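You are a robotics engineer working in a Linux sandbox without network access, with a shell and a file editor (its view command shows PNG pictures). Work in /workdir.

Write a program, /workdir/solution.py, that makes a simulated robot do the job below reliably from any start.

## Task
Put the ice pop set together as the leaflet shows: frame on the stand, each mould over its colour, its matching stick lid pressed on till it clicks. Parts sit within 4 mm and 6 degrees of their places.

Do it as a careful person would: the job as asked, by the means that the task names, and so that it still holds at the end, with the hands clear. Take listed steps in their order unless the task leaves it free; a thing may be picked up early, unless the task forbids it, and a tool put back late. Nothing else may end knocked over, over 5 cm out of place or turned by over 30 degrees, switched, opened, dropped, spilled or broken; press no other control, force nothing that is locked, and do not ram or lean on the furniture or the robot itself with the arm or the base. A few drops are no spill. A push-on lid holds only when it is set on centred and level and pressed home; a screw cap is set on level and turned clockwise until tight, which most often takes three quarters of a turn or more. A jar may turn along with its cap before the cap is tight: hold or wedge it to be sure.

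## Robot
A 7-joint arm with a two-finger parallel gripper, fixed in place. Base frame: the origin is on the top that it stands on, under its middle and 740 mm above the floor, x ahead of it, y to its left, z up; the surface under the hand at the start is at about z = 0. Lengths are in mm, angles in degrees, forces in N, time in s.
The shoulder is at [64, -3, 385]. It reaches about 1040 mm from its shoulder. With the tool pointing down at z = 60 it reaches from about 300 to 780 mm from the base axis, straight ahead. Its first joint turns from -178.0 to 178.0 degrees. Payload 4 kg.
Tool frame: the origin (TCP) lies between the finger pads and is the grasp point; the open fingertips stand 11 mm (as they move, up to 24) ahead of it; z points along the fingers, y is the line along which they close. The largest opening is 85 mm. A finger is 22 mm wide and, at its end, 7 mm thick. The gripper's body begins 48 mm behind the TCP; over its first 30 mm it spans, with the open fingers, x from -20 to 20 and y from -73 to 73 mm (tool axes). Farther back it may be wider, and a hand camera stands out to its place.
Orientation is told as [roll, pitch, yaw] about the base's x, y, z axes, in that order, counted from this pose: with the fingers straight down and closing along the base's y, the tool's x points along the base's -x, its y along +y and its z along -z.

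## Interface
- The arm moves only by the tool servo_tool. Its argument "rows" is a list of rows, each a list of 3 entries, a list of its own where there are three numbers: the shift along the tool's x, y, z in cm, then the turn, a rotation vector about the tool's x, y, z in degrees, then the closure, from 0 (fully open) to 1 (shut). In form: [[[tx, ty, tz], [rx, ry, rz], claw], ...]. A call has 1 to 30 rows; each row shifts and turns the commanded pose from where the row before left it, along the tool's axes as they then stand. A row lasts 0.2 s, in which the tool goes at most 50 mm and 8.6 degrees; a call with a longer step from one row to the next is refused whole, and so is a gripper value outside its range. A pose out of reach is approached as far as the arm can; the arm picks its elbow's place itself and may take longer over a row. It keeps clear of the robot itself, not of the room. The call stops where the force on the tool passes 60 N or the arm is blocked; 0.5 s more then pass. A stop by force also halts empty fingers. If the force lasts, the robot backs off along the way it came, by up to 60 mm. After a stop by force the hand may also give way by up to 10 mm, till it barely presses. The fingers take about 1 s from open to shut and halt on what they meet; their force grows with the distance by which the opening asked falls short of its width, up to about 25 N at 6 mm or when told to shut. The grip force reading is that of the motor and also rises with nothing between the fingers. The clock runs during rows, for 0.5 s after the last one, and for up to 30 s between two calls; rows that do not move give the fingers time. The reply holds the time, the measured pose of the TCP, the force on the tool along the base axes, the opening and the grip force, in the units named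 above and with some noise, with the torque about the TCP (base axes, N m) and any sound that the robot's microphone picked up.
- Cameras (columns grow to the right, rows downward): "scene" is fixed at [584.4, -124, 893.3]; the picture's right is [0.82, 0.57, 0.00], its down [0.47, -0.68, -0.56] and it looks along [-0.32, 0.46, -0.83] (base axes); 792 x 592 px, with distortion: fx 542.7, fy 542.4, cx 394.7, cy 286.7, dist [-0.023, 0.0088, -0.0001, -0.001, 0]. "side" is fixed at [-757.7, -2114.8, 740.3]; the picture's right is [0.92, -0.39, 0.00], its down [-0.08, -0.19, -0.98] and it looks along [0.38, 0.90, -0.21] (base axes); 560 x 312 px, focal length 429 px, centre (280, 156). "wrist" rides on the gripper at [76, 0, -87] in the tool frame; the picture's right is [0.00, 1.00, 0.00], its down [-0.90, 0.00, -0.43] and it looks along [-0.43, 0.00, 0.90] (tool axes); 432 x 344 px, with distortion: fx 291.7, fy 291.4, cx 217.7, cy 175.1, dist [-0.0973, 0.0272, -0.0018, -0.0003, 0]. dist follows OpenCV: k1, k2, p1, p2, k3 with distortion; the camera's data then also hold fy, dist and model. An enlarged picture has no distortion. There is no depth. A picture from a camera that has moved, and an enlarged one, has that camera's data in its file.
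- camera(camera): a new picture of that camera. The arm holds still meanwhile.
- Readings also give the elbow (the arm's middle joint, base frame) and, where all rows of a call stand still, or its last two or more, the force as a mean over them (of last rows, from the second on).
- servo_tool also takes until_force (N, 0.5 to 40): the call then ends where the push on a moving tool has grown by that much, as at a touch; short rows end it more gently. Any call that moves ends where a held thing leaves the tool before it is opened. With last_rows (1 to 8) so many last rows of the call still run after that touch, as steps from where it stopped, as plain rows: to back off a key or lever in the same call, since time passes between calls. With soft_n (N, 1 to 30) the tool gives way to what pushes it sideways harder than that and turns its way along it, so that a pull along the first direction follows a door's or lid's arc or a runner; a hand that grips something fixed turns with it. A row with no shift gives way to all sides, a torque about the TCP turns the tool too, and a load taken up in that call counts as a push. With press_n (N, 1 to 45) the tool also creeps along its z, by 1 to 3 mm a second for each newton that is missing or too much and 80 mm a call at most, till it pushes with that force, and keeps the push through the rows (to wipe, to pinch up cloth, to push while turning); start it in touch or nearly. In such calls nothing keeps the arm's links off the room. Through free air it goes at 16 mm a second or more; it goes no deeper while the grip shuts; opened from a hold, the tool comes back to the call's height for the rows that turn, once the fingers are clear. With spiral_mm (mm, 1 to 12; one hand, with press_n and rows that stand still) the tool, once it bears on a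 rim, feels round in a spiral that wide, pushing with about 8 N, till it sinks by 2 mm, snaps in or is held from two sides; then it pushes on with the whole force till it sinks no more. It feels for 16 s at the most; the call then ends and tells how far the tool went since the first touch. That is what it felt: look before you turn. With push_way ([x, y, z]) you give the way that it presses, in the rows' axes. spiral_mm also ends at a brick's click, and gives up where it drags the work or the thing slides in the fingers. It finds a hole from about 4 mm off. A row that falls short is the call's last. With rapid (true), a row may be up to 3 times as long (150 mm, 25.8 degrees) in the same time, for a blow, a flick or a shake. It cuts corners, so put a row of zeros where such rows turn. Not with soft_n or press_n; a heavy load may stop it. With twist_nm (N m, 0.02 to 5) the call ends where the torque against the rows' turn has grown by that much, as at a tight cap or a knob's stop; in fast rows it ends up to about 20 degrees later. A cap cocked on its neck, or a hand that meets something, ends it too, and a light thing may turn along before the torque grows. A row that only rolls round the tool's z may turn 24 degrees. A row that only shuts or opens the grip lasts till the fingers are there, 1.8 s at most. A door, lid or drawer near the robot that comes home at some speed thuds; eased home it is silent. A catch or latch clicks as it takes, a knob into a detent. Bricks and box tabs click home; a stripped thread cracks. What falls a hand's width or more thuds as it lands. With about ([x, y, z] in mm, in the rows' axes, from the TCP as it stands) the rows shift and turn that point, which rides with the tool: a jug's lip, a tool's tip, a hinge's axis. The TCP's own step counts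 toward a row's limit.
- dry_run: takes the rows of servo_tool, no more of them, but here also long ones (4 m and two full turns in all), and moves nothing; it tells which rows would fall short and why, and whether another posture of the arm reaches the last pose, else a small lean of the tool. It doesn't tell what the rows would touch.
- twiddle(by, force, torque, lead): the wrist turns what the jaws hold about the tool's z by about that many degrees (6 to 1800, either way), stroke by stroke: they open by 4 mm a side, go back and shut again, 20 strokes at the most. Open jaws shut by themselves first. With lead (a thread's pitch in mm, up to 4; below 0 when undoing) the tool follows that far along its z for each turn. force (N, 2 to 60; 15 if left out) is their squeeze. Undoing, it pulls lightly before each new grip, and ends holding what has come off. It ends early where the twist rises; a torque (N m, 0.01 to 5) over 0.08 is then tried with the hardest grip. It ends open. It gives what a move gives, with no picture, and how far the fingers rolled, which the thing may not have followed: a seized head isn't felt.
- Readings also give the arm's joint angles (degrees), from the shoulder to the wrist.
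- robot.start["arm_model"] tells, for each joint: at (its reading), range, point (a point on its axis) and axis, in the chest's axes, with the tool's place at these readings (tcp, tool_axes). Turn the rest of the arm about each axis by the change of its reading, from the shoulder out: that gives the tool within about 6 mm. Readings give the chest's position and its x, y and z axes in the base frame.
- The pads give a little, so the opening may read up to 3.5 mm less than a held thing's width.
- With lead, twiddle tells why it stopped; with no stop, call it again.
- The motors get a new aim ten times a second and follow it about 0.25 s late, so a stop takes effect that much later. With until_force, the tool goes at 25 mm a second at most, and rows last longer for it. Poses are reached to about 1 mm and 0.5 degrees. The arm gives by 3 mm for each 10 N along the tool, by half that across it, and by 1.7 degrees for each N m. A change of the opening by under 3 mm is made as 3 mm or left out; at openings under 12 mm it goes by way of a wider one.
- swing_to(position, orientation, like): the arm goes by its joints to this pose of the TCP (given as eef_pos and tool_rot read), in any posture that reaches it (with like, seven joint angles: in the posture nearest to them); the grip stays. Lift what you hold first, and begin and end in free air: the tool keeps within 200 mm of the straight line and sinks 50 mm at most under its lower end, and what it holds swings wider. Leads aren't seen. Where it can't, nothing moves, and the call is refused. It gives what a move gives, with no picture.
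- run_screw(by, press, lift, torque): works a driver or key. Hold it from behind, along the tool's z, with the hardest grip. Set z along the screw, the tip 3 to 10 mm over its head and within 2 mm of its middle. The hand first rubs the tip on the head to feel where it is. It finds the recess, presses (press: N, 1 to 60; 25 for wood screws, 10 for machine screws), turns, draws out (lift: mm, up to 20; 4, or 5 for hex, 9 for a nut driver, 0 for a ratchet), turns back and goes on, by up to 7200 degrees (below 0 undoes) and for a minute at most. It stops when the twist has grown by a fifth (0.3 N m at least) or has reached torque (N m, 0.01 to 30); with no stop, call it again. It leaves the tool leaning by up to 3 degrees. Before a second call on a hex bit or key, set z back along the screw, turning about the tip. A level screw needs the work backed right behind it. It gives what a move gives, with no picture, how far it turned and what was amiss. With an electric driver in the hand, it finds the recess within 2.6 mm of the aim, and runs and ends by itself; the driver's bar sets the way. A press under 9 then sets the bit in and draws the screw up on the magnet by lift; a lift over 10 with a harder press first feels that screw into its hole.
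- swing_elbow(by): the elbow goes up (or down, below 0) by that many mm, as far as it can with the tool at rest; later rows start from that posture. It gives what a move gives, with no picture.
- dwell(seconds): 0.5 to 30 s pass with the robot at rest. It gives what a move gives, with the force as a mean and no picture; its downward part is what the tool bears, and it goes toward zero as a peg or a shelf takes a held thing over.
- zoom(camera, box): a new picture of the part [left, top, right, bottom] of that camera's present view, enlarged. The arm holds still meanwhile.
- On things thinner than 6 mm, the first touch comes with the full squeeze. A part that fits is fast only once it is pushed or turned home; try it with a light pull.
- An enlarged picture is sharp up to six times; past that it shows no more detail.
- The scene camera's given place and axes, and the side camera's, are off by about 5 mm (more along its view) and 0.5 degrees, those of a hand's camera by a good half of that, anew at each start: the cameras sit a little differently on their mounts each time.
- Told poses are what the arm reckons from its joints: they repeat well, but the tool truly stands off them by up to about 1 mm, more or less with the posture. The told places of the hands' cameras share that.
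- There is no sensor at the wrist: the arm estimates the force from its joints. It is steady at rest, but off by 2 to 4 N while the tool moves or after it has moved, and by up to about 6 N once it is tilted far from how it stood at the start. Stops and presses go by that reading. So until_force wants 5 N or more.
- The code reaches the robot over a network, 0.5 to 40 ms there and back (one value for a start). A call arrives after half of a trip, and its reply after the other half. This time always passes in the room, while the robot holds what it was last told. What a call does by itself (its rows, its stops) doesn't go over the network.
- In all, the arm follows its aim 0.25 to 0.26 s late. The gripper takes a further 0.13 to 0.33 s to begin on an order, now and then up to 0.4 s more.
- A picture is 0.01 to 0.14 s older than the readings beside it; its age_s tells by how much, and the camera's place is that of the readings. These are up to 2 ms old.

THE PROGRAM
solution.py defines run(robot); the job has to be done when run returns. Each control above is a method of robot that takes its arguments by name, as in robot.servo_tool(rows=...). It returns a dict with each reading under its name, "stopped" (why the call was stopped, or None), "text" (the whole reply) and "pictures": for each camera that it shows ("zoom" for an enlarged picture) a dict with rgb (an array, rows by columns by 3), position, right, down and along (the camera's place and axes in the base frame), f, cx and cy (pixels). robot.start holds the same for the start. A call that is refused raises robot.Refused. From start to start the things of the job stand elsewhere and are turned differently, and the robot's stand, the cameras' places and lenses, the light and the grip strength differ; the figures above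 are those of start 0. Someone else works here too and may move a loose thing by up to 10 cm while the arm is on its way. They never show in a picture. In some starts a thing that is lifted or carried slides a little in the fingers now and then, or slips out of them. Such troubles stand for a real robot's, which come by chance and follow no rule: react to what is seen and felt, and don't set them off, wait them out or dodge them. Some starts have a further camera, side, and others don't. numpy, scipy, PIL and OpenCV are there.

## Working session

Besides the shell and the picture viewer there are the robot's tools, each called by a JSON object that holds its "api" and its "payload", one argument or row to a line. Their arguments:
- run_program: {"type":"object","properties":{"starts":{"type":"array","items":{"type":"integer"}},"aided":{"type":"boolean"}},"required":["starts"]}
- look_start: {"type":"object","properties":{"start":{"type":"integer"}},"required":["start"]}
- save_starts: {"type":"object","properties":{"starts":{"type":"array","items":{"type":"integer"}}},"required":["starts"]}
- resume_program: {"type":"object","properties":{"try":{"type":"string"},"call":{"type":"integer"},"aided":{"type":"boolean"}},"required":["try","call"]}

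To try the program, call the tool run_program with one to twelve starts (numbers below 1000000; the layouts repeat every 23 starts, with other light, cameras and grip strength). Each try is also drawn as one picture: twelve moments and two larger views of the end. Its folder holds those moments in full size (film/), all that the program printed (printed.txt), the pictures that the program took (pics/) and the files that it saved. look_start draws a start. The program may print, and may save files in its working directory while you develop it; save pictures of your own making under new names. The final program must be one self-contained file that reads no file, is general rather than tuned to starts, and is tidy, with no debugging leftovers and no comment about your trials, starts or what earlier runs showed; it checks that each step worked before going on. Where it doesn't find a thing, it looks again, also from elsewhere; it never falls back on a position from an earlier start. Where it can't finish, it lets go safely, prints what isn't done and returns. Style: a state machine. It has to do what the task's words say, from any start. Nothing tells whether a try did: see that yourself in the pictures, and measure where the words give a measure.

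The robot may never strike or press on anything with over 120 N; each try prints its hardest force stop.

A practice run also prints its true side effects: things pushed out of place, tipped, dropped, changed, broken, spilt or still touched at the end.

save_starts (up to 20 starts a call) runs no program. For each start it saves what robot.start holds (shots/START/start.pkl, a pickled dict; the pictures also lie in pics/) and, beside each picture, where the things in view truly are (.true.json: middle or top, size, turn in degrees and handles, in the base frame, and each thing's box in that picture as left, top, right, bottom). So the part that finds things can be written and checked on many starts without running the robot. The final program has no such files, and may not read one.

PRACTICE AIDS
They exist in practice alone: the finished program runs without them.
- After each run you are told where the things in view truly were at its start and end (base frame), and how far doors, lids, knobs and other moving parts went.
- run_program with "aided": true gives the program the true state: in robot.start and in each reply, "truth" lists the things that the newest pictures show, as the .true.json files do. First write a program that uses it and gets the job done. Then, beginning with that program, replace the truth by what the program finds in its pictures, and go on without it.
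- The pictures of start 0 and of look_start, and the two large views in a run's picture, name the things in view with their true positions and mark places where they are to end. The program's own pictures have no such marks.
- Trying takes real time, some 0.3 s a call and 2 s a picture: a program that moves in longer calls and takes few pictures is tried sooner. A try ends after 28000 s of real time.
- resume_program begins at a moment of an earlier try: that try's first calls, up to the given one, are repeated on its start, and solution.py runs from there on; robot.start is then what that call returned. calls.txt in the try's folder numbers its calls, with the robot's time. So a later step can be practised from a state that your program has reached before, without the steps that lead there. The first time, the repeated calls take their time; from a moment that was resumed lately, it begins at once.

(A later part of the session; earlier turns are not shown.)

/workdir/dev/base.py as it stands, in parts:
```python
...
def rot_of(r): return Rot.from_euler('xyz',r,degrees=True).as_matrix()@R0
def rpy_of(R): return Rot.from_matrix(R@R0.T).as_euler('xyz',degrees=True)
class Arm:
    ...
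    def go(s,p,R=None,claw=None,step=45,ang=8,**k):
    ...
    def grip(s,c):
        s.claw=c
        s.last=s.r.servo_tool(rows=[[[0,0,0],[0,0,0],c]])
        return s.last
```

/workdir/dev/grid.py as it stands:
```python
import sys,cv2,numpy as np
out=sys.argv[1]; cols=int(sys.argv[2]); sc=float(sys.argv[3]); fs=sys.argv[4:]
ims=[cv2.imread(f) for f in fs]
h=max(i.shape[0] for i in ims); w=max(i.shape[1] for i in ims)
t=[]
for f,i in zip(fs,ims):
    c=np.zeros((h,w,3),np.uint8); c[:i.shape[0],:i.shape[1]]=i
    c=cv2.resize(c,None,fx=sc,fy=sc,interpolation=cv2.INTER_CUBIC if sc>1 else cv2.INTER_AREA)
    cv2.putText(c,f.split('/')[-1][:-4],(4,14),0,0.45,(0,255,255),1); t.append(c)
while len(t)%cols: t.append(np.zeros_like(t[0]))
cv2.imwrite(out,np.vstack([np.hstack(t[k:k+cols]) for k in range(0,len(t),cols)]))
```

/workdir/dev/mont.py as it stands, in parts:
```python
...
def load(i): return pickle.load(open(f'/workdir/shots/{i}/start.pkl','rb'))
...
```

View /workdir/dev/g.png

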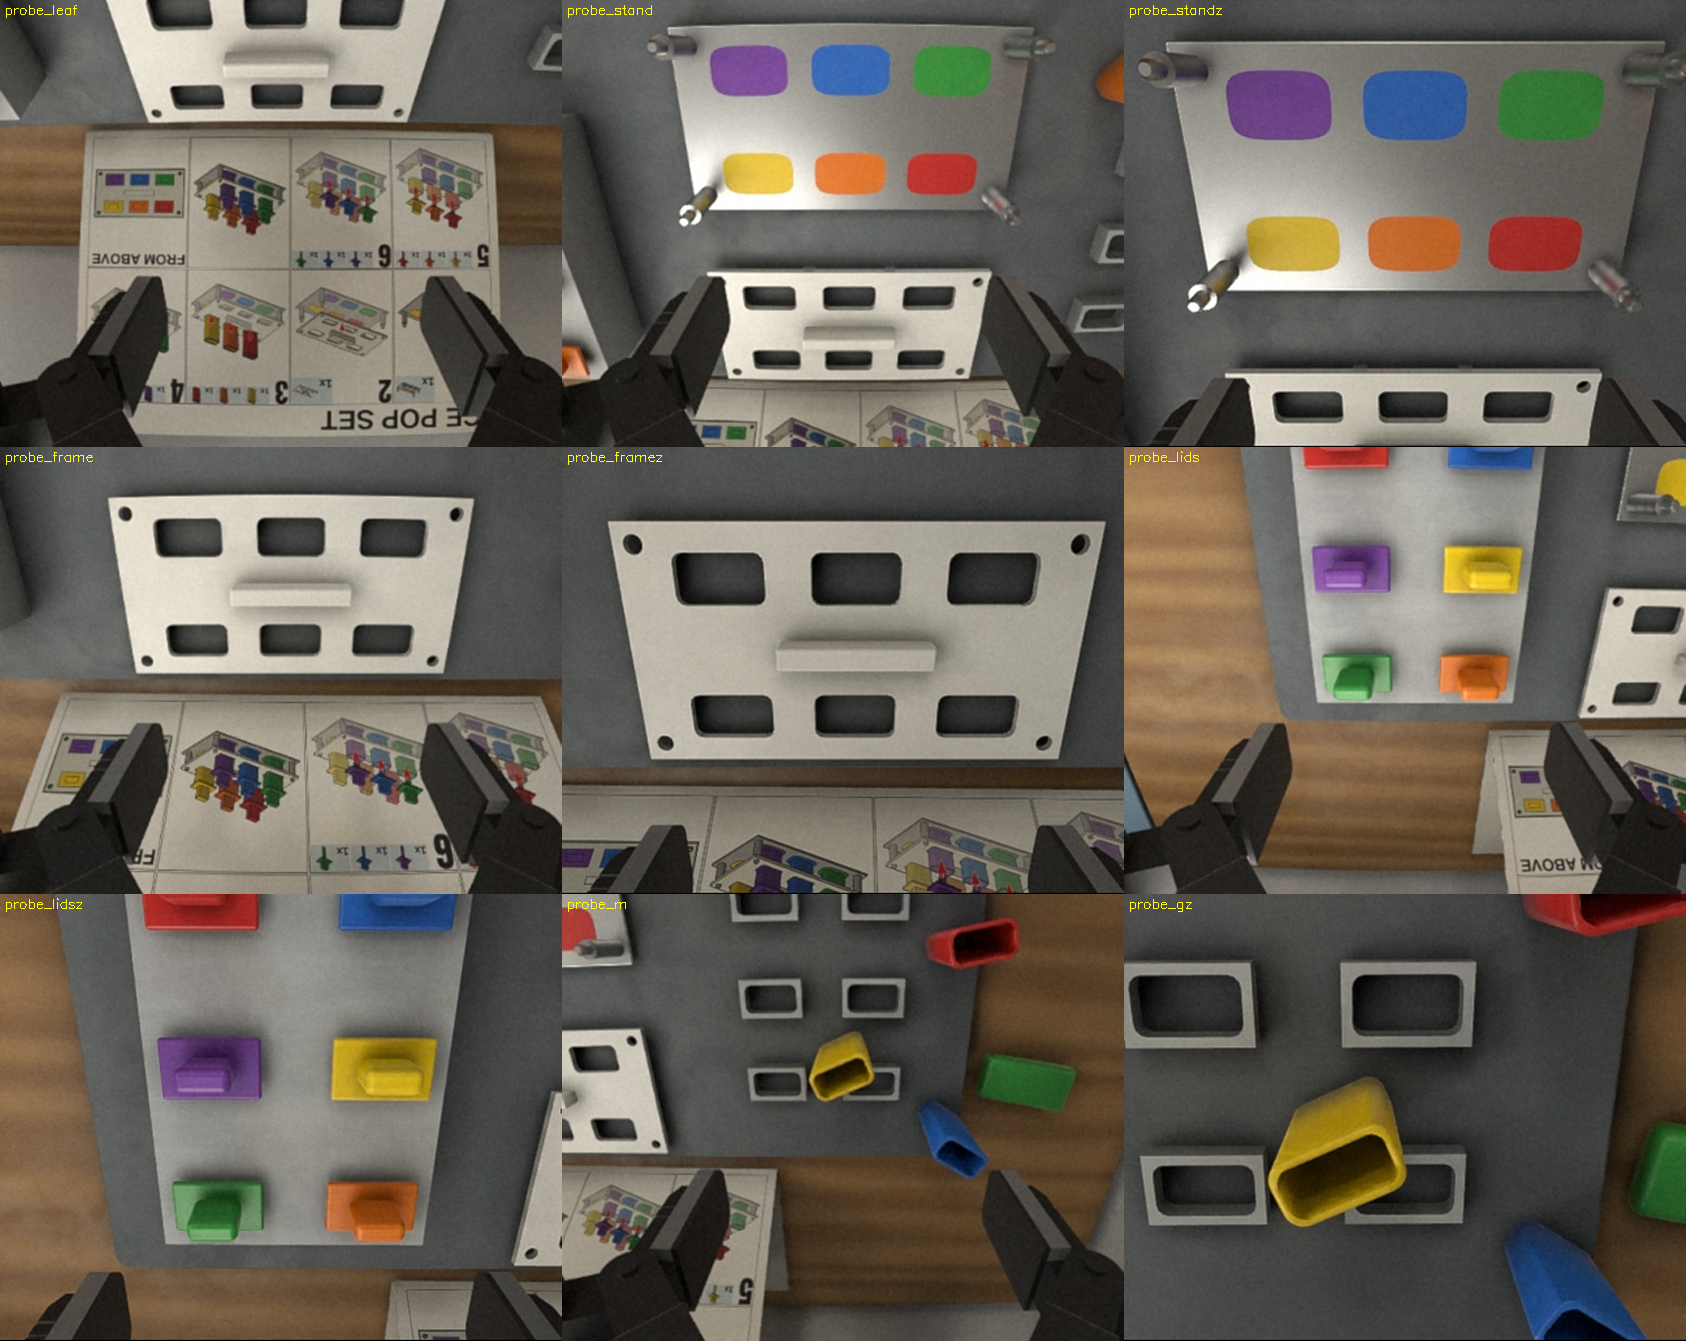

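View /workdir/runs/003_start0/film.png

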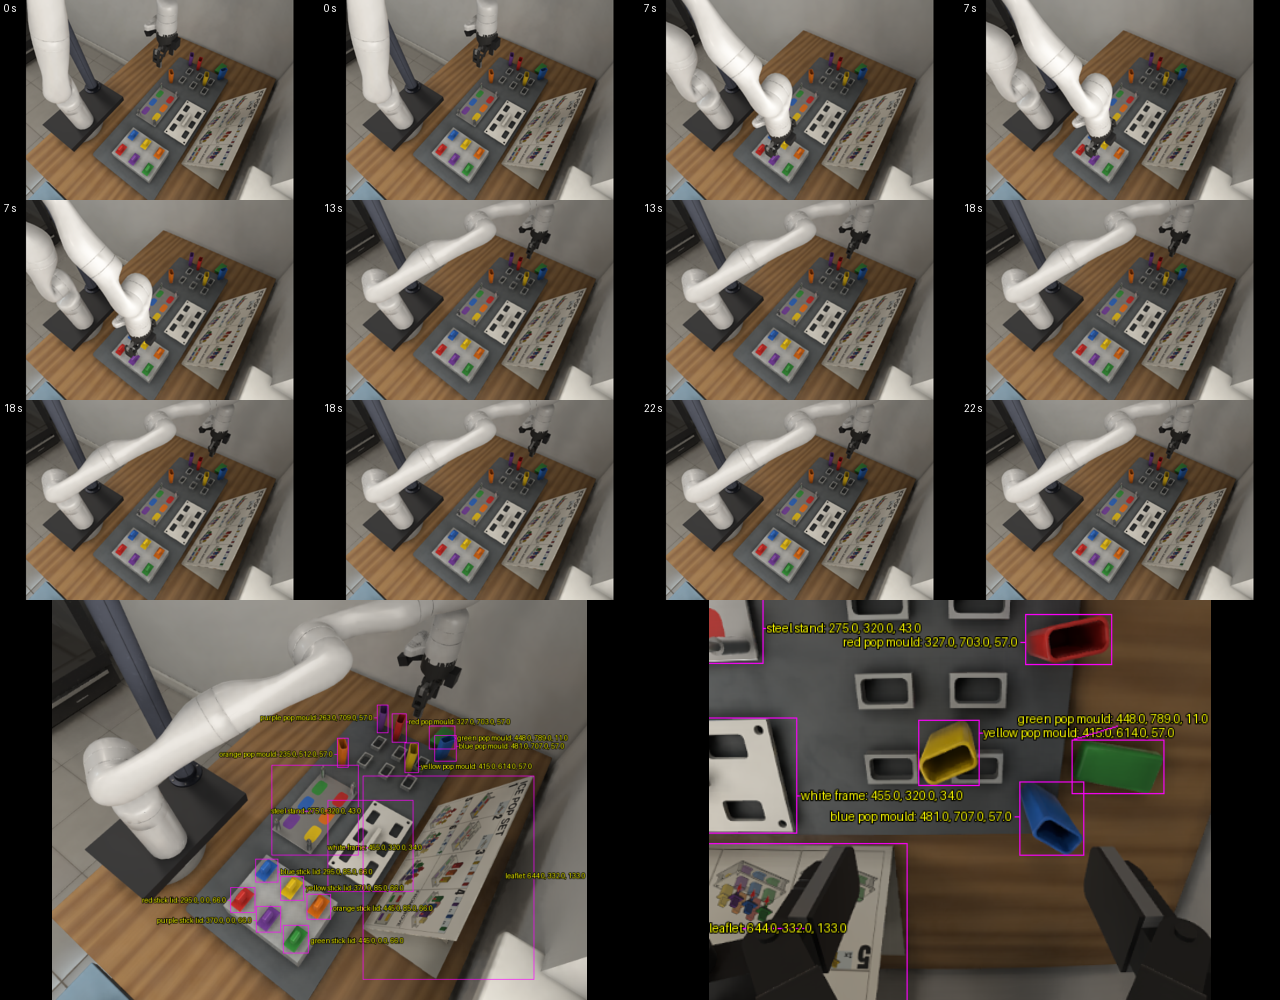

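```bash
cd /workdir; cat dev/base.py > solution.py; cat >> solution.py <<'E'
def proj(p,X):
    d=np.asarray(X,float)-p['position']
    return np.array([p['cx']+p['f']*(d@p['right'])/(d@p['along']),p['cy']+p['f']*(d@p['down'])/(d@p['along'])]),d@p['along']
def look_pose(target,dist,az,el):
    """tool pose so the wrist camera looks at target from azimuth az, zenith angle el, camera on top"""
    a,e=np.radians([az,el])
    along=-np.array([np.sin(e)*np.cos(a),np.sin(e)*np.sin(a),np.cos(e)])
    return along
def run(robot):
    a=Arm(robot); saved={}
    sc=robot.start['pictures']['scene']
    def shot(n,box=None,cam='wrist'):
        r=robot.zoom(camera=cam,box=[int(b) for b in box]) if box is not None else robot.camera(camera=cam)
        for k,p in r['pictures'].items():
            p=dict(p); p['eef']=r['eef_pos']; p['rot']=r['tool_rot']; p['w']=r['grip_width']; p['truth']=r.get('truth')
            saved[n]=p
            cv2.imwrite(f'probe_{n}.png',p['rgb'][...,::-1])
        return p
    def zs(n,X,half):
        uv,z=proj(sc,X); h=half*sc['f']/z
        return shot(n,[max(0,uv[0]-h*1.338),max(0,uv[1]-h),min(792,uv[0]+h*1.338),min(592,uv[1]+h)],'scene')
    def zw(n,cam,X,half):
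        uv,z=proj(cam,X); h=half*cam['f']/z
        return shot(n,[max(0,uv[0]-h*1.256),max(0,uv[1]-h),min(432,uv[0]+h*1.256),min(344,uv[1]+h)])
    def st(r): print(r['t'],r['eef_pos'],r['tool_rot'],r['force'],r['grip_width'],r['grip_force'],r['joint angles'],r['stopped'])
    st(a.go([400,330,260],rot_of([0,-40,0])))
    c=shot('leaf'); shot('leaf1',[216,60,400,206]); shot('leaf2',[60,60,244,206]); shot('leaf3',[130,170,314,316])
    st(a.go([350,330,260],rot_of([0,0,0])))
    k=0
    for tgt,nm in (([275,320,17],'stand'),([455,320,28],'frame')):
        for yaw in (0,-90,-180):
            R=rot_of([0,0,yaw])
            if yaw==-180: a.go(a.p,rot_of([0,0,-135]))
            st(a.go(np.array(tgt)+[0,0,200]-R[:,0]*(-15),R))
            c=shot(f'{nm}{-yaw}')
        a.go(a.p+[0,0,40],rot_of([0,0,-90]))
    # posts close-up
    st(a.go([330,330,130],rot_of([0,0,-90])))
    c=shot('post'); zw('postz',c,[327,215,50],40)
    zs('post_s',[327,215,45],50); zs('frame_s',[455,300,30],90)
    # lid
    st(a.go([370,0,220],rot_of([0,0,-90])))
    c=shot('lid'); zw('lidz',c,[370,0,95],40)
    st(a.go([370,0,135],claw=0.6)); shot('lid2')
    st(a.go([370,0,107],step=10))
    st(a.grip(1)); shot('lid3'); zs('lid3s',[370,0,110],60)
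    st(a.go([370,0,200],step=15)); c=shot('lid4'); zw('lid4z',c,[370,0,170],45)
    st(a.go([370,0,300]))
    P=sc['position']+sc['along']*430
    z=sc['down']
    for nm,x in (('a',sc['right']),('b',-sc['along'])):
        R=np.column_stack([x,np.cross(z,x),z])
        try:
            a.last=robot.swing_to(position=P.tolist(),orientation=rpy_of(R).tolist()); st(a.last)
        except robot.Refused as e:
            print('refused',e); continue
        zs('lid_'+nm,P+z*40,60); zs('grip_'+nm,P-z*70,170)
    a.last=robot.swing_to(position=[370,0,300],orientation=[0,0,-90]); st(a.last)
    st(a.go([370,0,180],rot_of([0,0,-90])))
    st(a.go([370,0,105],step=5,until_force=6)); st(a.grip(0.6)); st(a.go([370,0,250]))
    # mould
    st(a.go([235,512,250],rot_of([0,0,-44])))
    st(a.go([235,512,150],claw=0.4)); c=shot('m1'); zw('m1z',c,[235,512,70],45)
    st(a.go([235,512,88],step=10)); st(a.grip(1)); shot('m2')
    st(a.go([235,512,300])); shot('m3')
    for nm,x in (('a',sc['right']),('b',-sc['along'])):
        R=np.column_stack([x,np.cross(z,x),z])
        try:
            a.last=robot.swing_to(position=P.tolist(),orientation=rpy_of(R).tolist()); st(a.last)
        except robot.Refused as e:
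            print('refused',e); continue
        zs('mould_'+nm,P+z*30,60)
    a.last=robot.swing_to(position=[235,512,300],orientation=[0,0,-44]); st(a.last)
    st(a.go([235,512,100],rot_of([0,0,-44])))
    st(a.go([235,512,84],step=5,until_force=6)); st(a.grip(0.4)); st(a.go([235,512,300]))
    x=-sc['along']; R=np.column_stack([x,np.cross(z,x),z])
    a.last=robot.swing_to(position=P.tolist(),orientation=rpy_of(R).tolist()); st(a.last)
    for cl in (0,0.3,0.55,1):
        a.grip(cl); zs(f'open{int(cl*100)}',P-z*40,85)
    pickle.dump(saved,open('probe.pkl','wb'))
E
```

```text
(no output)
```

{"api": "run_program", "payload": {
  "starts": [0],
  "aided": true
}}

```text
start 0: the program crashed; ended at 2 s after 2 calls; force stops 0; side effects: none; picture: runs/004_start0/film.png
truly, at the start (base frame, mm): white frame middle [455.0, 320.0, 34.0], turned -90.0 degrees; red pop mould middle [327.0, 703.0, 57.0], turned -78.0 degrees; orange pop mould middle [235.0, 512.0, 57.0], turned 136.0 degrees; yellow pop mould middle [415.0, 614.0, 57.0], turned 114.0 degrees; green pop mould middle [448.0, 789.0, 11.0], turned -9.0 degrees; blue pop mould middle [481.0, 707.0, 57.0], turned -123.0 degrees; purple pop mould middle [263.0, 709.0, 57.0], turned -65.0 degrees; red stick lid middle [295.0, 0.0, 66.0], turned -90.0 degrees; orange stick lid middle [445.0, 85.0, 66.0], turned -90.0 degrees; yellow stick lid middle [370.0, 85.0, 66.0], turned -90.0 degrees; green stick lid middle [445.0, 0.0, 66.0], turned -90.0 degrees; blue stick lid middle [295.0, 85.0, 66.0], turned -90.0 degrees; purple stick lid middle [370.0, 0.0, 66.0], turned -90.0 degrees; steel stand middle [275.0, 320.0, 43.0], turned -90.0 degrees; grey prep board middle [350.0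, 320.0, 36.0], turned -90.0 degrees; leaflet middle [644.0, 332.0, 133.0], turned -91.0 degrees
truly, at the end (base frame, mm): white frame middle [455.0, 320.0, 34.0], turned -90.0 degrees; red pop mould middle [327.0, 703.0, 57.0], turned -78.0 degrees; yellow pop mould middle [415.0, 614.0, 57.0], turned 114.0 degrees; green pop mould middle [448.0, 789.0, 11.0], turned -9.0 degrees; blue pop mould middle [481.0, 707.0, 57.0], turned -123.0 degrees; purple pop mould middle [263.0, 709.0, 57.0], turned -65.0 degrees; red stick lid middle [295.0, 0.0, 66.0], turned -90.0 degrees; orange stick lid middle [445.0, 85.0, 66.0], turned -90.0 degrees; yellow stick lid middle [370.0, 85.0, 66.0], turned -90.0 degrees; green stick lid middle [445.0, 0.0, 66.0], turned -90.0 degrees; blue stick lid middle [295.0, 85.0, 66.0], turned -90.0 degrees; purple stick lid middle [370.0, 0.0, 66.0], turned -90.0 degrees; grey prep board middle [350.0, 320.0, 36.0], turned -90.0 degrees; steel stand middle [275.0, 320.0, 43.0], turned -90.0 degrees; leaflet middle [644.0, 332.0, 133.0], turned -91.0 degrees
1.8 [399.8, 329.8, 260.0] [0.0, -39.7, -0.3] [-4.5, 0.3, -0.3] 85.3 0.2 [91.3, 29.0, 33.5, 121.1, 53.5, 24.6, 68.4] None
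Traceback (most recent call last):
  File "solution.py", line 63, in run
    c=shot('leaf'); shot('leaf1',[216,60,400,206]); shot('leaf2',[60,60,244,206]); shot('leaf3',[130,170,314,316])
  File "solution.py", line 51, in shot
    p=dict(p); p['eef']=r['eef_pos']; p['rot']=r['tool_rot']; p['w']=r['grip_width']; p['truth']=r.get('truth')
                        ~^^^^^^^^^^^
KeyError: 'eef_pos'
```

```bash
cd /workdir; sed -i "s/p\['eef'\]=r\['eef_pos'\]; p\['rot'\]=r\['tool_rot'\]; p\['w'\]=r\['grip_width'\]/p['eef']=a.last['eef_pos']; p['rot']=a.last['tool_rot']; p['w']=a.last['grip_width']; p['keys']=list(r); p['text']=r['text']/" solution.py
```

```text
(no output)
```

{"api": "run_program", "payload": {
  "starts": [0],
  "aided": true
}}

```text
start 0: the program ran to its end; ended at 122 s after 78 calls; force stops 0; side effects: none; picture: runs/005_start0/film.png
truly, at the start (base frame, mm): white frame middle [455.0, 320.0, 34.0], turned -90.0 degrees; red pop mould middle [327.0, 703.0, 57.0], turned -78.0 degrees; orange pop mould middle [235.0, 512.0, 57.0], turned 136.0 degrees; yellow pop mould middle [415.0, 614.0, 57.0], turned 114.0 degrees; green pop mould middle [448.0, 789.0, 11.0], turned -9.0 degrees; blue pop mould middle [481.0, 707.0, 57.0], turned -123.0 degrees; purple pop mould middle [263.0, 709.0, 57.0], turned -65.0 degrees; red stick lid middle [295.0, 0.0, 66.0], turned -90.0 degrees; orange stick lid middle [445.0, 85.0, 66.0], turned -90.0 degrees; yellow stick lid middle [370.0, 85.0, 66.0], turned -90.0 degrees; green stick lid middle [445.0, 0.0, 66.0], turned -90.0 degrees; blue stick lid middle [295.0, 85.0, 66.0], turned -90.0 degrees; purple stick lid middle [370.0, 0.0, 66.0], turned -90.0 degrees; steel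 stand middle [275.0, 320.0, 43.0], turned -90.0 degrees; grey prep board middle [350.0, 320.0, 36.0], turned -90.0 degrees; leaflet middle [644.0, 332.0, 133.0], turned -91.0 degrees
truly, at the end (base frame, mm): white frame middle [455.0, 320.0, 34.0], turned -90.0 degrees; red pop mould middle [327.0, 703.0, 57.0], turned -78.0 degrees; orange pop mould middle [235.0, 512.0, 57.0], turned 136.0 degrees; yellow pop mould middle [415.0, 614.0, 57.0], turned 114.0 degrees; green pop mould middle [448.0, 789.0, 11.0], turned -9.0 degrees; blue pop mould middle [481.0, 707.0, 57.0], turned -123.0 degrees; purple pop mould middle [263.0, 709.0, 57.0], turned -65.0 degrees; red stick lid middle [295.0, 0.0, 66.0], turned -90.0 degrees; orange stick lid middle [445.0, 85.0, 66.0], turned -90.0 degrees; yellow stick lid middle [370.0, 85.0, 66.0], turned -90.0 degrees; green stick lid middle [445.0, 0.0, 66.0], turned -90.0 degrees; blue stick lid middle [295.0, 85.0, 66.0], turned -90.0 degrees; purple stick lid middle [371.0, 0.0, 66.0], turned -90.0 degrees
.4, -106.1] None
64.3 [370.2, -0.3, 299.7] [-0.2, -0.1, -90.2] [-1.7, 1.5, -1.7] 11.9 24.9 [-54.4, 21.4, -69.2, 117.6, 24.1, 57.1, 62.6] None
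65.4 [369.6, 0.5, 180.2] [0.1, 0.1, -89.7] [-2.6, 2.4, -1.7] 11.9 25.3 [-35.9, 33.2, -48.8, 128.6, 43.8, 36.4, 45.0] None
69.3 [370.7, 0.2, 109.5] [0.1, 0.1, -89.7] [-2.4, -1.2, -0.9] 11.9 24.6 [-24.2, 41.2, -32.9, 131.5, 61.2, 24.0, 29.6] stopped in row 16: the force on the tool changed by as much as was asked; the commanded pose now lies on the row's line, as far along as the tool got
70.6 [370.7, 0.2, 109.4] [0.1, 0.1, -89.7] [-1.9, -1.4, -1.4] 34.0 0.0 [-24.2, 41.2, -32.9, 131.5, 61.2, 24.0, 29.6] None
72.0 [369.5, 0.7, 250.3] [0.2, 0.1, -89.7] [-1.7, 1.3, 0.7] 34.0 0.0 [-46.8, 25.4, -61.1, 123.2, 30.3, 47.8, 57.1] None
75.6 [236.8, 512.1, 250.4] [-0.1, 0.1, -44.3] [-1.2, 0.4, 0.2] 34.0 0.0 [44.0, 50.7, -54.0, 78.2, 41.2, 71.6, 35.1] None
76.7 [234.7, 511.4, 149.7] [-0.1, 0.1, -43.8] [-1.7, 2.5, 0.1] 50.7 0.0 [45.3, 58.4, -49.8, 83.9, 48.2, 60.6, 30.3] None
78.9 [235.1, 511.5, 87.8] [-0.1, 0.1, -43.8] [-0.3, 1.1, 0.5] 50.7 0.1 [46.9, 63.4, -45.7, 85.2, 51.9, 54.2, 27.9] None
81.2 [234.7, 512.1, 87.8] [-0.1, 0.1, -43.8] [-0.5, 1.2, 0.9] 23.1 24.6 [47.0, 63.5, -45.6, 85.0, 51.9, 54.2, 27.9] None
83.5 [235.1, 512.0, 298.1] [-0.2, 0.1, -43.8] [-1.4, 1.0, -0.8] 23.1 24.2 [43.8, 48.2, -56.7, 74.0, 39.4, 78.0, 37.2] None
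88.5 [447.7, 75.5, 537.4] [55.8, 0.0, -145.3] [-0.7, 1.8, 0.3] 23.1 25.0 [45.3, 10.1, -5.1, 96.1, 53.8, 93.5, -22.3] None
93.6 [447.7, 75.5, 537.4] [0.5, 55.8, 124.9] [-1.3, 1.8, -2.0] 23.1 24.9 [74.7, 10.6, 30.5, 96.7, 49.3, 88.2, -107.6] None
102.3 [234.7, 512.4, 300.0] [0.0, 0.0, -44.0] [-0.6, 0.6, -2.2] 23.1 24.6 [48.6, 43.4, -43.9, 74.1, 29.7, 73.9, 43.5] None
103.9 [235.2, 512.5, 99.6] [0.1, 0.0, -44.0] [-2.3, 1.2, -1.1] 23.1 25.0 [52.1, 58.0, -34.5, 85.2, 39.3, 49.2, 35.7] None
105.5 [235.3, 511.1, 87.8] [0.0, 0.1, -44.0] [-2.7, 1.0, 0.2] 23.1 25.2 [51.7, 59.3, -34.9, 85.5, 41.1, 48.4, 34.6] stopped in row 4: the force on the tool changed by as much as was asked; the commanded pose now lies on the row's line, as far along as the tool got
106.8 [235.3, 511.1, 87.7] [0.0, 0.1, -44.0] [-2.5, 1.2, -0.2] 51.3 0.0 [51.7, 59.3, -34.9, 85.5, 41.1, 48.4, 34.6] None
108.3 [234.2, 512.4, 301.0] [0.1, 0.2, -44.0] [-1.3, 1.8, -1.9] 51.3 0.0 [48.7, 43.1, -43.5, 74.2, 29.3, 73.7, 43.7] None
116.6 [447.6, 75.3, 537.4] [-0.2, 55.9, 124.4] [0.3, 3.4, 1.5] 51.3 0.1 [74.0, 10.2, 29.4, 97.1, 49.8, 88.2, -108.3] None
```

```bash
cd /workdir/runs/005_start0; head -17 printed.txt | cut -c1-200; python3 ../../dev/grid.py ../../dev/g.png 3 1.3 probe_leaf1.png probe_leaf2.png probe_leaf3.png probe_postz.png probe_lidz.png probe_lid3.png probe_lid4.png probe_m2.png probe_m3.png;  python3 ../../dev/grid.py ../../dev/g2.png 2 1 probe_lid_a.png probe_lid_b.png probe_mould_a.png probe_mould_b.png probe_post_s.png probe_frame_s.png
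```

```text
1.8 [399.8, 329.8, 260.0] [0.0, -39.7, -0.3] [-4.5, 0.3, -0.3] 85.3 0.2 [91.3, 29.0, 33.5, 121.1, 53.5, 24.6, 68.4] None
3.6 [349.6, 330.2, 259.8] [-0.1, -0.5, 0.2] [-2.9, 1.7, 0.2] 85.3 0.0 [40.0, 27.5, -12.8, 100.6, 8.1, 52.6, 124.0] None
5.0 [259.5, 319.4, 217.0] [0.0, 0.1, 0.0] [-2.4, 1.9, -1.8] 85.3 0.1 [47.1, 25.6, -14.2, 115.0, 9.2, 40.5, 113.0] None
7.9 [275.6, 335.2, 217.2] [-0.2, 0.0, -89.9] [-2.5, 0.4, -0.1] 85.3 0.1 [65.4, 26.8, 11.6, 111.7, -8.0, 42.4, 41.0] None
11.4 [290.0, 319.4, 217.6] [-0.1, 0.2, 180.0] [-3.2, 3.2, 0.7] 85.3 0.0 [79.9, 28.8, 35.7, 113.5, -23.5, 44.7, -30.6] None
17.5 [440.0, 318.9, 227.5] [-0.1, 0.3, -0.3] [-0.5, 0.8, -1.4] 85.3 0.0 [34.0, 36.4, -9.1, 90.8, 6.5, 53.6, 134.3] None
20.5 [455.3, 335.5, 227.4] [-0.1, 0.2, -90.0] [-2.1, 2.8, -0.7] 85.3 0.1 [49.3, 38.4, 15.3, 87.1, -11.7, 56.0, 59.4] None
24.0 [470.1, 320.5, 228.2] [0.1, 0.2, -179.8] [-0.9, 2.0, 0.5] 85.3 0.1 [60.9, 42.4, 39.4, 87.2, -29.1, 60.9, -14.3] None
28.6 [328.8, 331.1, 129.6] [-0.1, 0.0, -90.2] [-1.9, 2.0, -0.4] 85.3 0.2 [59.5, 39.7, 12.8, 110.4, -15.9, 31.7, 53.9] None
31.0 [370.0, -0.9, 220.3] [-0.2, 0.2, -90.3] [0.2, 0.6, -1.1] 85.3 0.1 [12.9, 17.9, 16.7, 127.1, -8.9, 36.3, 100.0] None
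32.5 [371.1, -0.1, 135.1] [0.1, -0.1, -90.2] [0.5, 2.1, 0.4] 34.0 0.1 [6.9, 31.2, 9.3, 131.9, -15.4, 17.7, 105.6] None
33.7 [369.0, 0.1, 106.3] [0.0, -0.1, -90.2] [-1.0, 2.0, 0.2] 34.0 0.1 [4.3, 36.1, 5.8, 132.9, -16.5, 11.6, 106.5] None
35.2 [369.2, 0.2, 107.1] [0.0, -0.1, -90.2] [-0.8, 1.9, 2.2] 11.9 24.5 [4.2, 36.0, 5.8, 132.8, -16.5, 11.7, 106.5] None
37.2 [370.2, -0.8, 200.4] [0.0, -0.1, -90.2] [-1.3, 1.3, 1.0] 11.9 25.1 [12.4, 20.7, 16.0, 128.8, -10.4, 31.6, 101.3] None
38.6 [369.5, 0.3, 299.6] [0.0, -0.2, -90.2] [-1.0, 2.0, 0.9] 11.9 24.8 [15.8, 8.1, 17.9, 119.8, -3.0, 52.4, 93.6] None
45.7 [447.3, 75.8, 537.8] [55.8, -0.2, -145.6] [-0.7, 1.9, -0.3] 11.9 24.7 [75.1, 10.6, 31.0, 96.7, 49.3, 88.2, -17.7] None
51.0 [447.9, 74.8, 537.4] [0.2, 55.5, 124.8] [-2.3, 0.9, -0.5] 11.9 24.5 [81.9, 11.0, 39.6, 97.1, 48.0, 86.4, -106.1] None
```

View /workdir/dev/g.png

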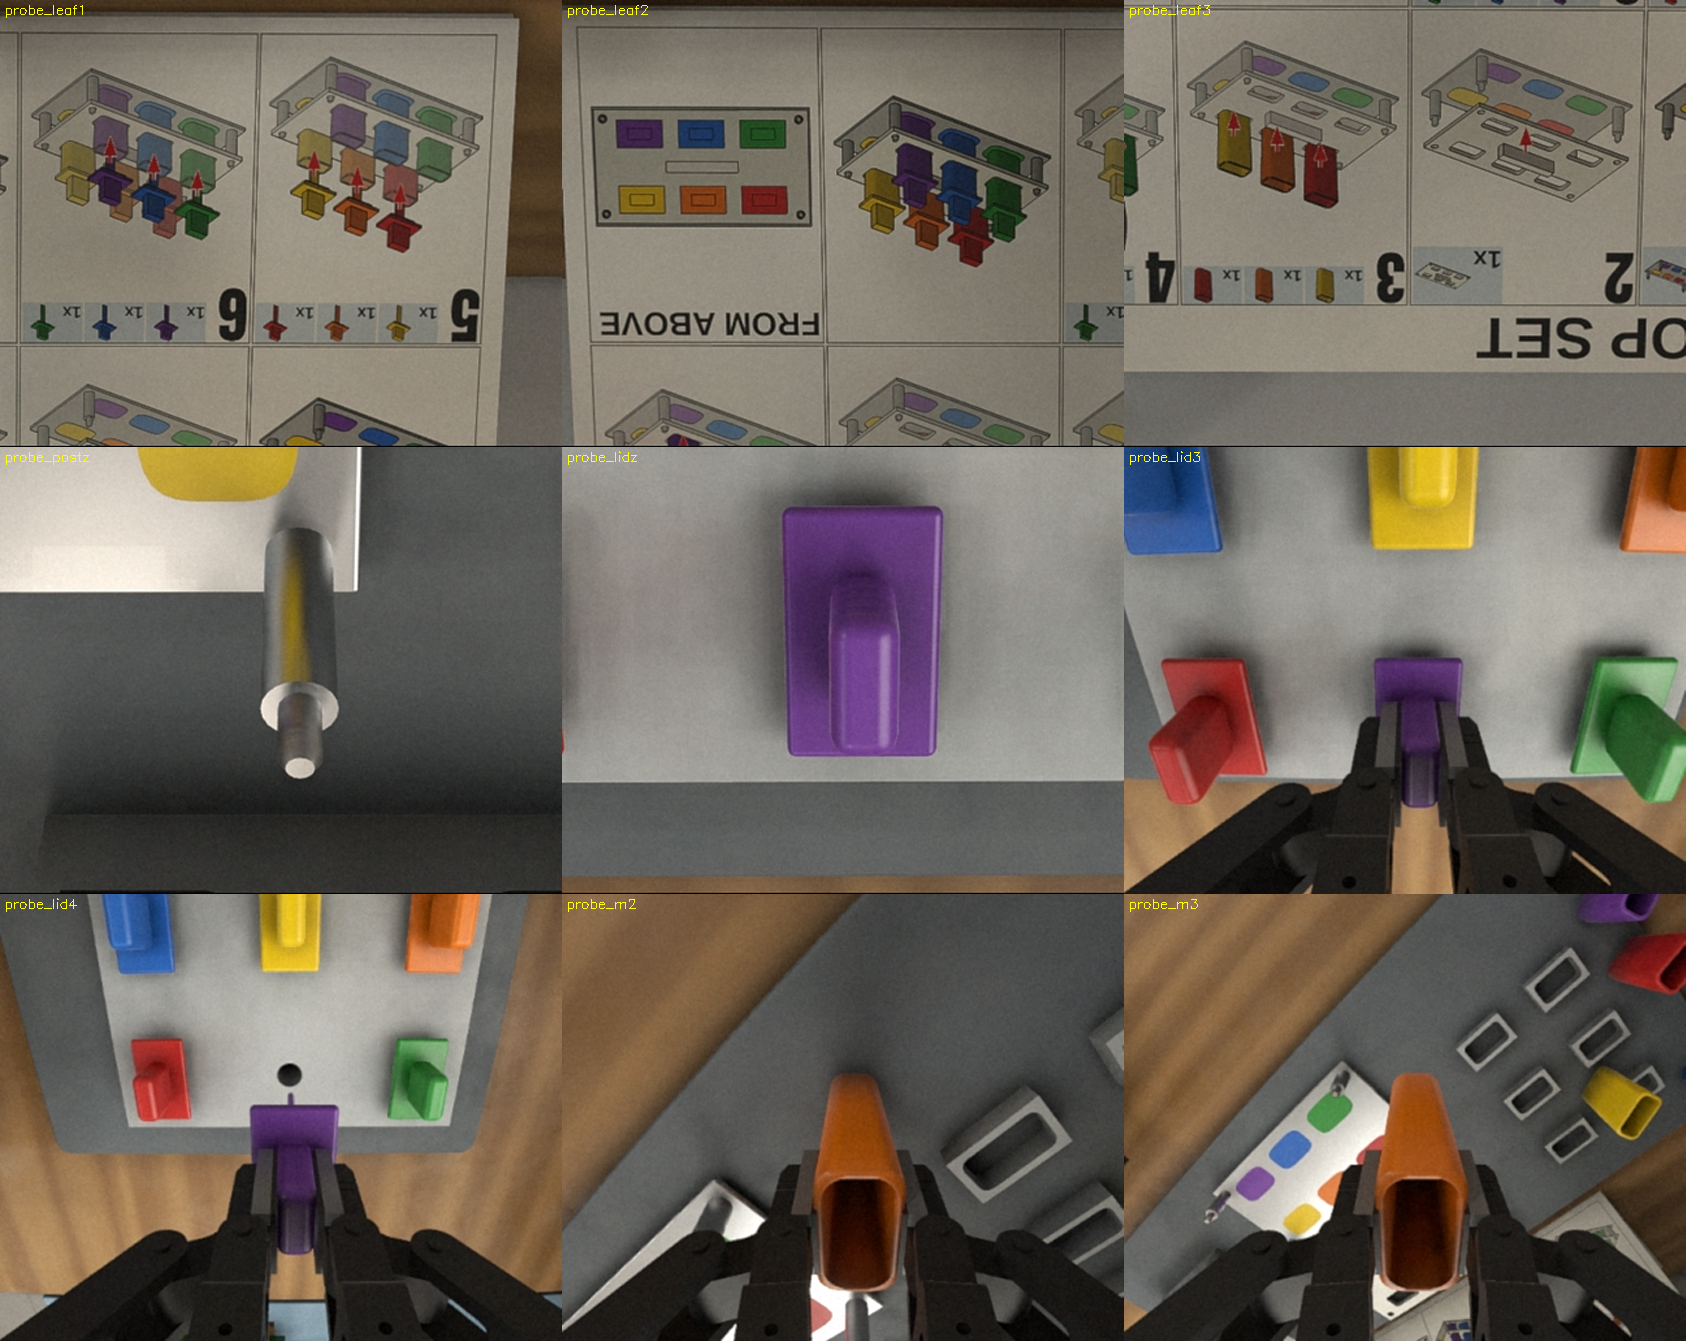

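View /workdir/dev/g2.png

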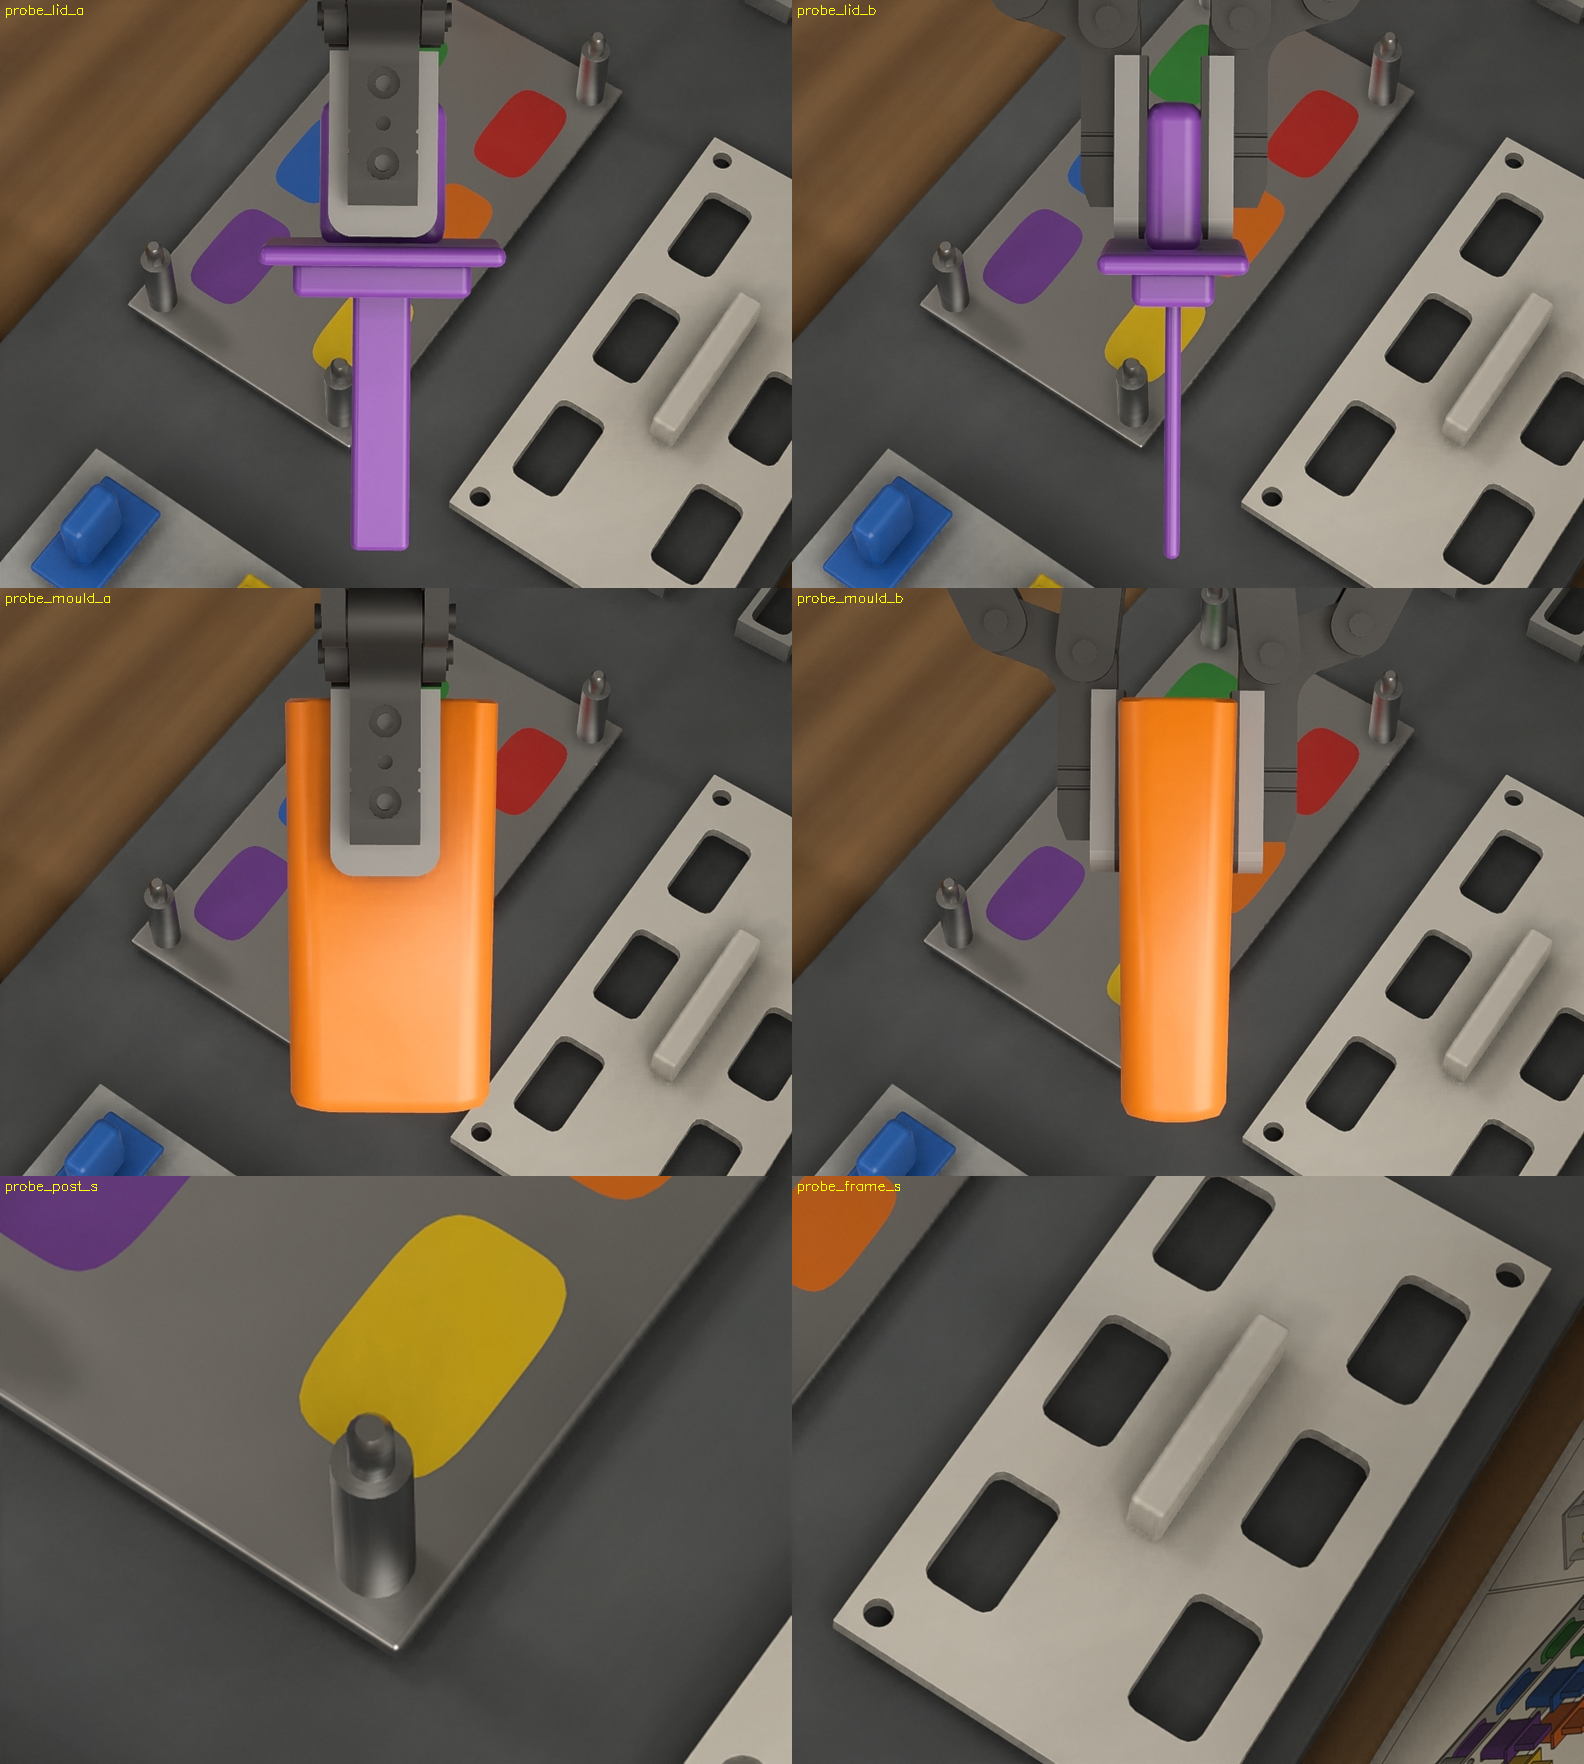

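```bash
cd /workdir/runs/005_start0; cat > ../../dev/cam.py <<'E'
import numpy as np, cv2
from scipy.spatial.transform import Rotation as Rot
R0=np.diag([-1.,1.,-1.])
def rot_of(r): return Rot.from_euler('xyz',r,degrees=True).as_matrix()@R0
def proj(p,X):
    d=np.atleast_2d(np.asarray(X,float))-p['position']
    z=d@p['along']; x=d@p['right']/z; y=d@p['down']/z
    if 'dist' in p:
        k1,k2,p1,p2,k3=p['dist']; r2=x*x+y*y; g=1+r2*(k1+r2*(k2+r2*k3))
        x,y=x*g+2*p1*x*y+p2*(r2+2*x*x),y*g+p1*(r2+2*y*y)+2*p2*x*y
    return np.c_[p['cx']+p['f']*x,p['cy']+p.get('fy',p['f'])*y]
E
cat > ../../dev/gg.py <<'E'
import sys; sys.path.insert(0,'/workdir/dev')
from cam import *; import pickle
S=pickle.load(open('probe.pkl','rb'))
print(S['grip_a']['keys'],S['grip_a']['text'],S['lid4']['keys'])
for n,ax,st in (('grip_a',0,20),('grip_b',1,20),('open0',1,10),('open30',1,10),('open55',1,10),('open100',1,10)):
    p=S[n]; im=p['rgb'][...,::-1].copy(); R=rot_of(p['rot']); P=np.array(p['eef'])
    im=np.clip(im*1.4,0,255).astype(np.uint8)
    for a in range(-120,121,st):
        for z in range(-240,41,st):
            X=P+R[:,ax]*a+R[:,2]*z
            u=proj(p,X)[0]; 
            c=(0,0,255) if a==0 or z==0 else ((255,255,0) if a%(5*st)==0 or z%(5*st)==0 else (0,255,0))
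            cv2.circle(im,tuple(int(round(v)) for v in u),1,c,-1)
    cv2.imwrite(f'/workdir/dev/{n}.png',im); print(n,p['w'])
E
python3 ../../dev/gg.py; cd ../../dev; python3 grid.py g.png 2 1 grip_a.png grip_b.png open0.png open30.png open55.png open100.png
```

```text
['stopped', 'text', '1.37 times; it has an f, cx and cy of its own', 'truth', 'pictures'] 1.37 times; it has an f, cx and cy of its own ['stopped', 'text', 'taken', 'truth', 'pictures']
grip_a 11.9
grip_b 11.9
open0 85.3
open30 59.8
open55 38.1
open100 0.0
```

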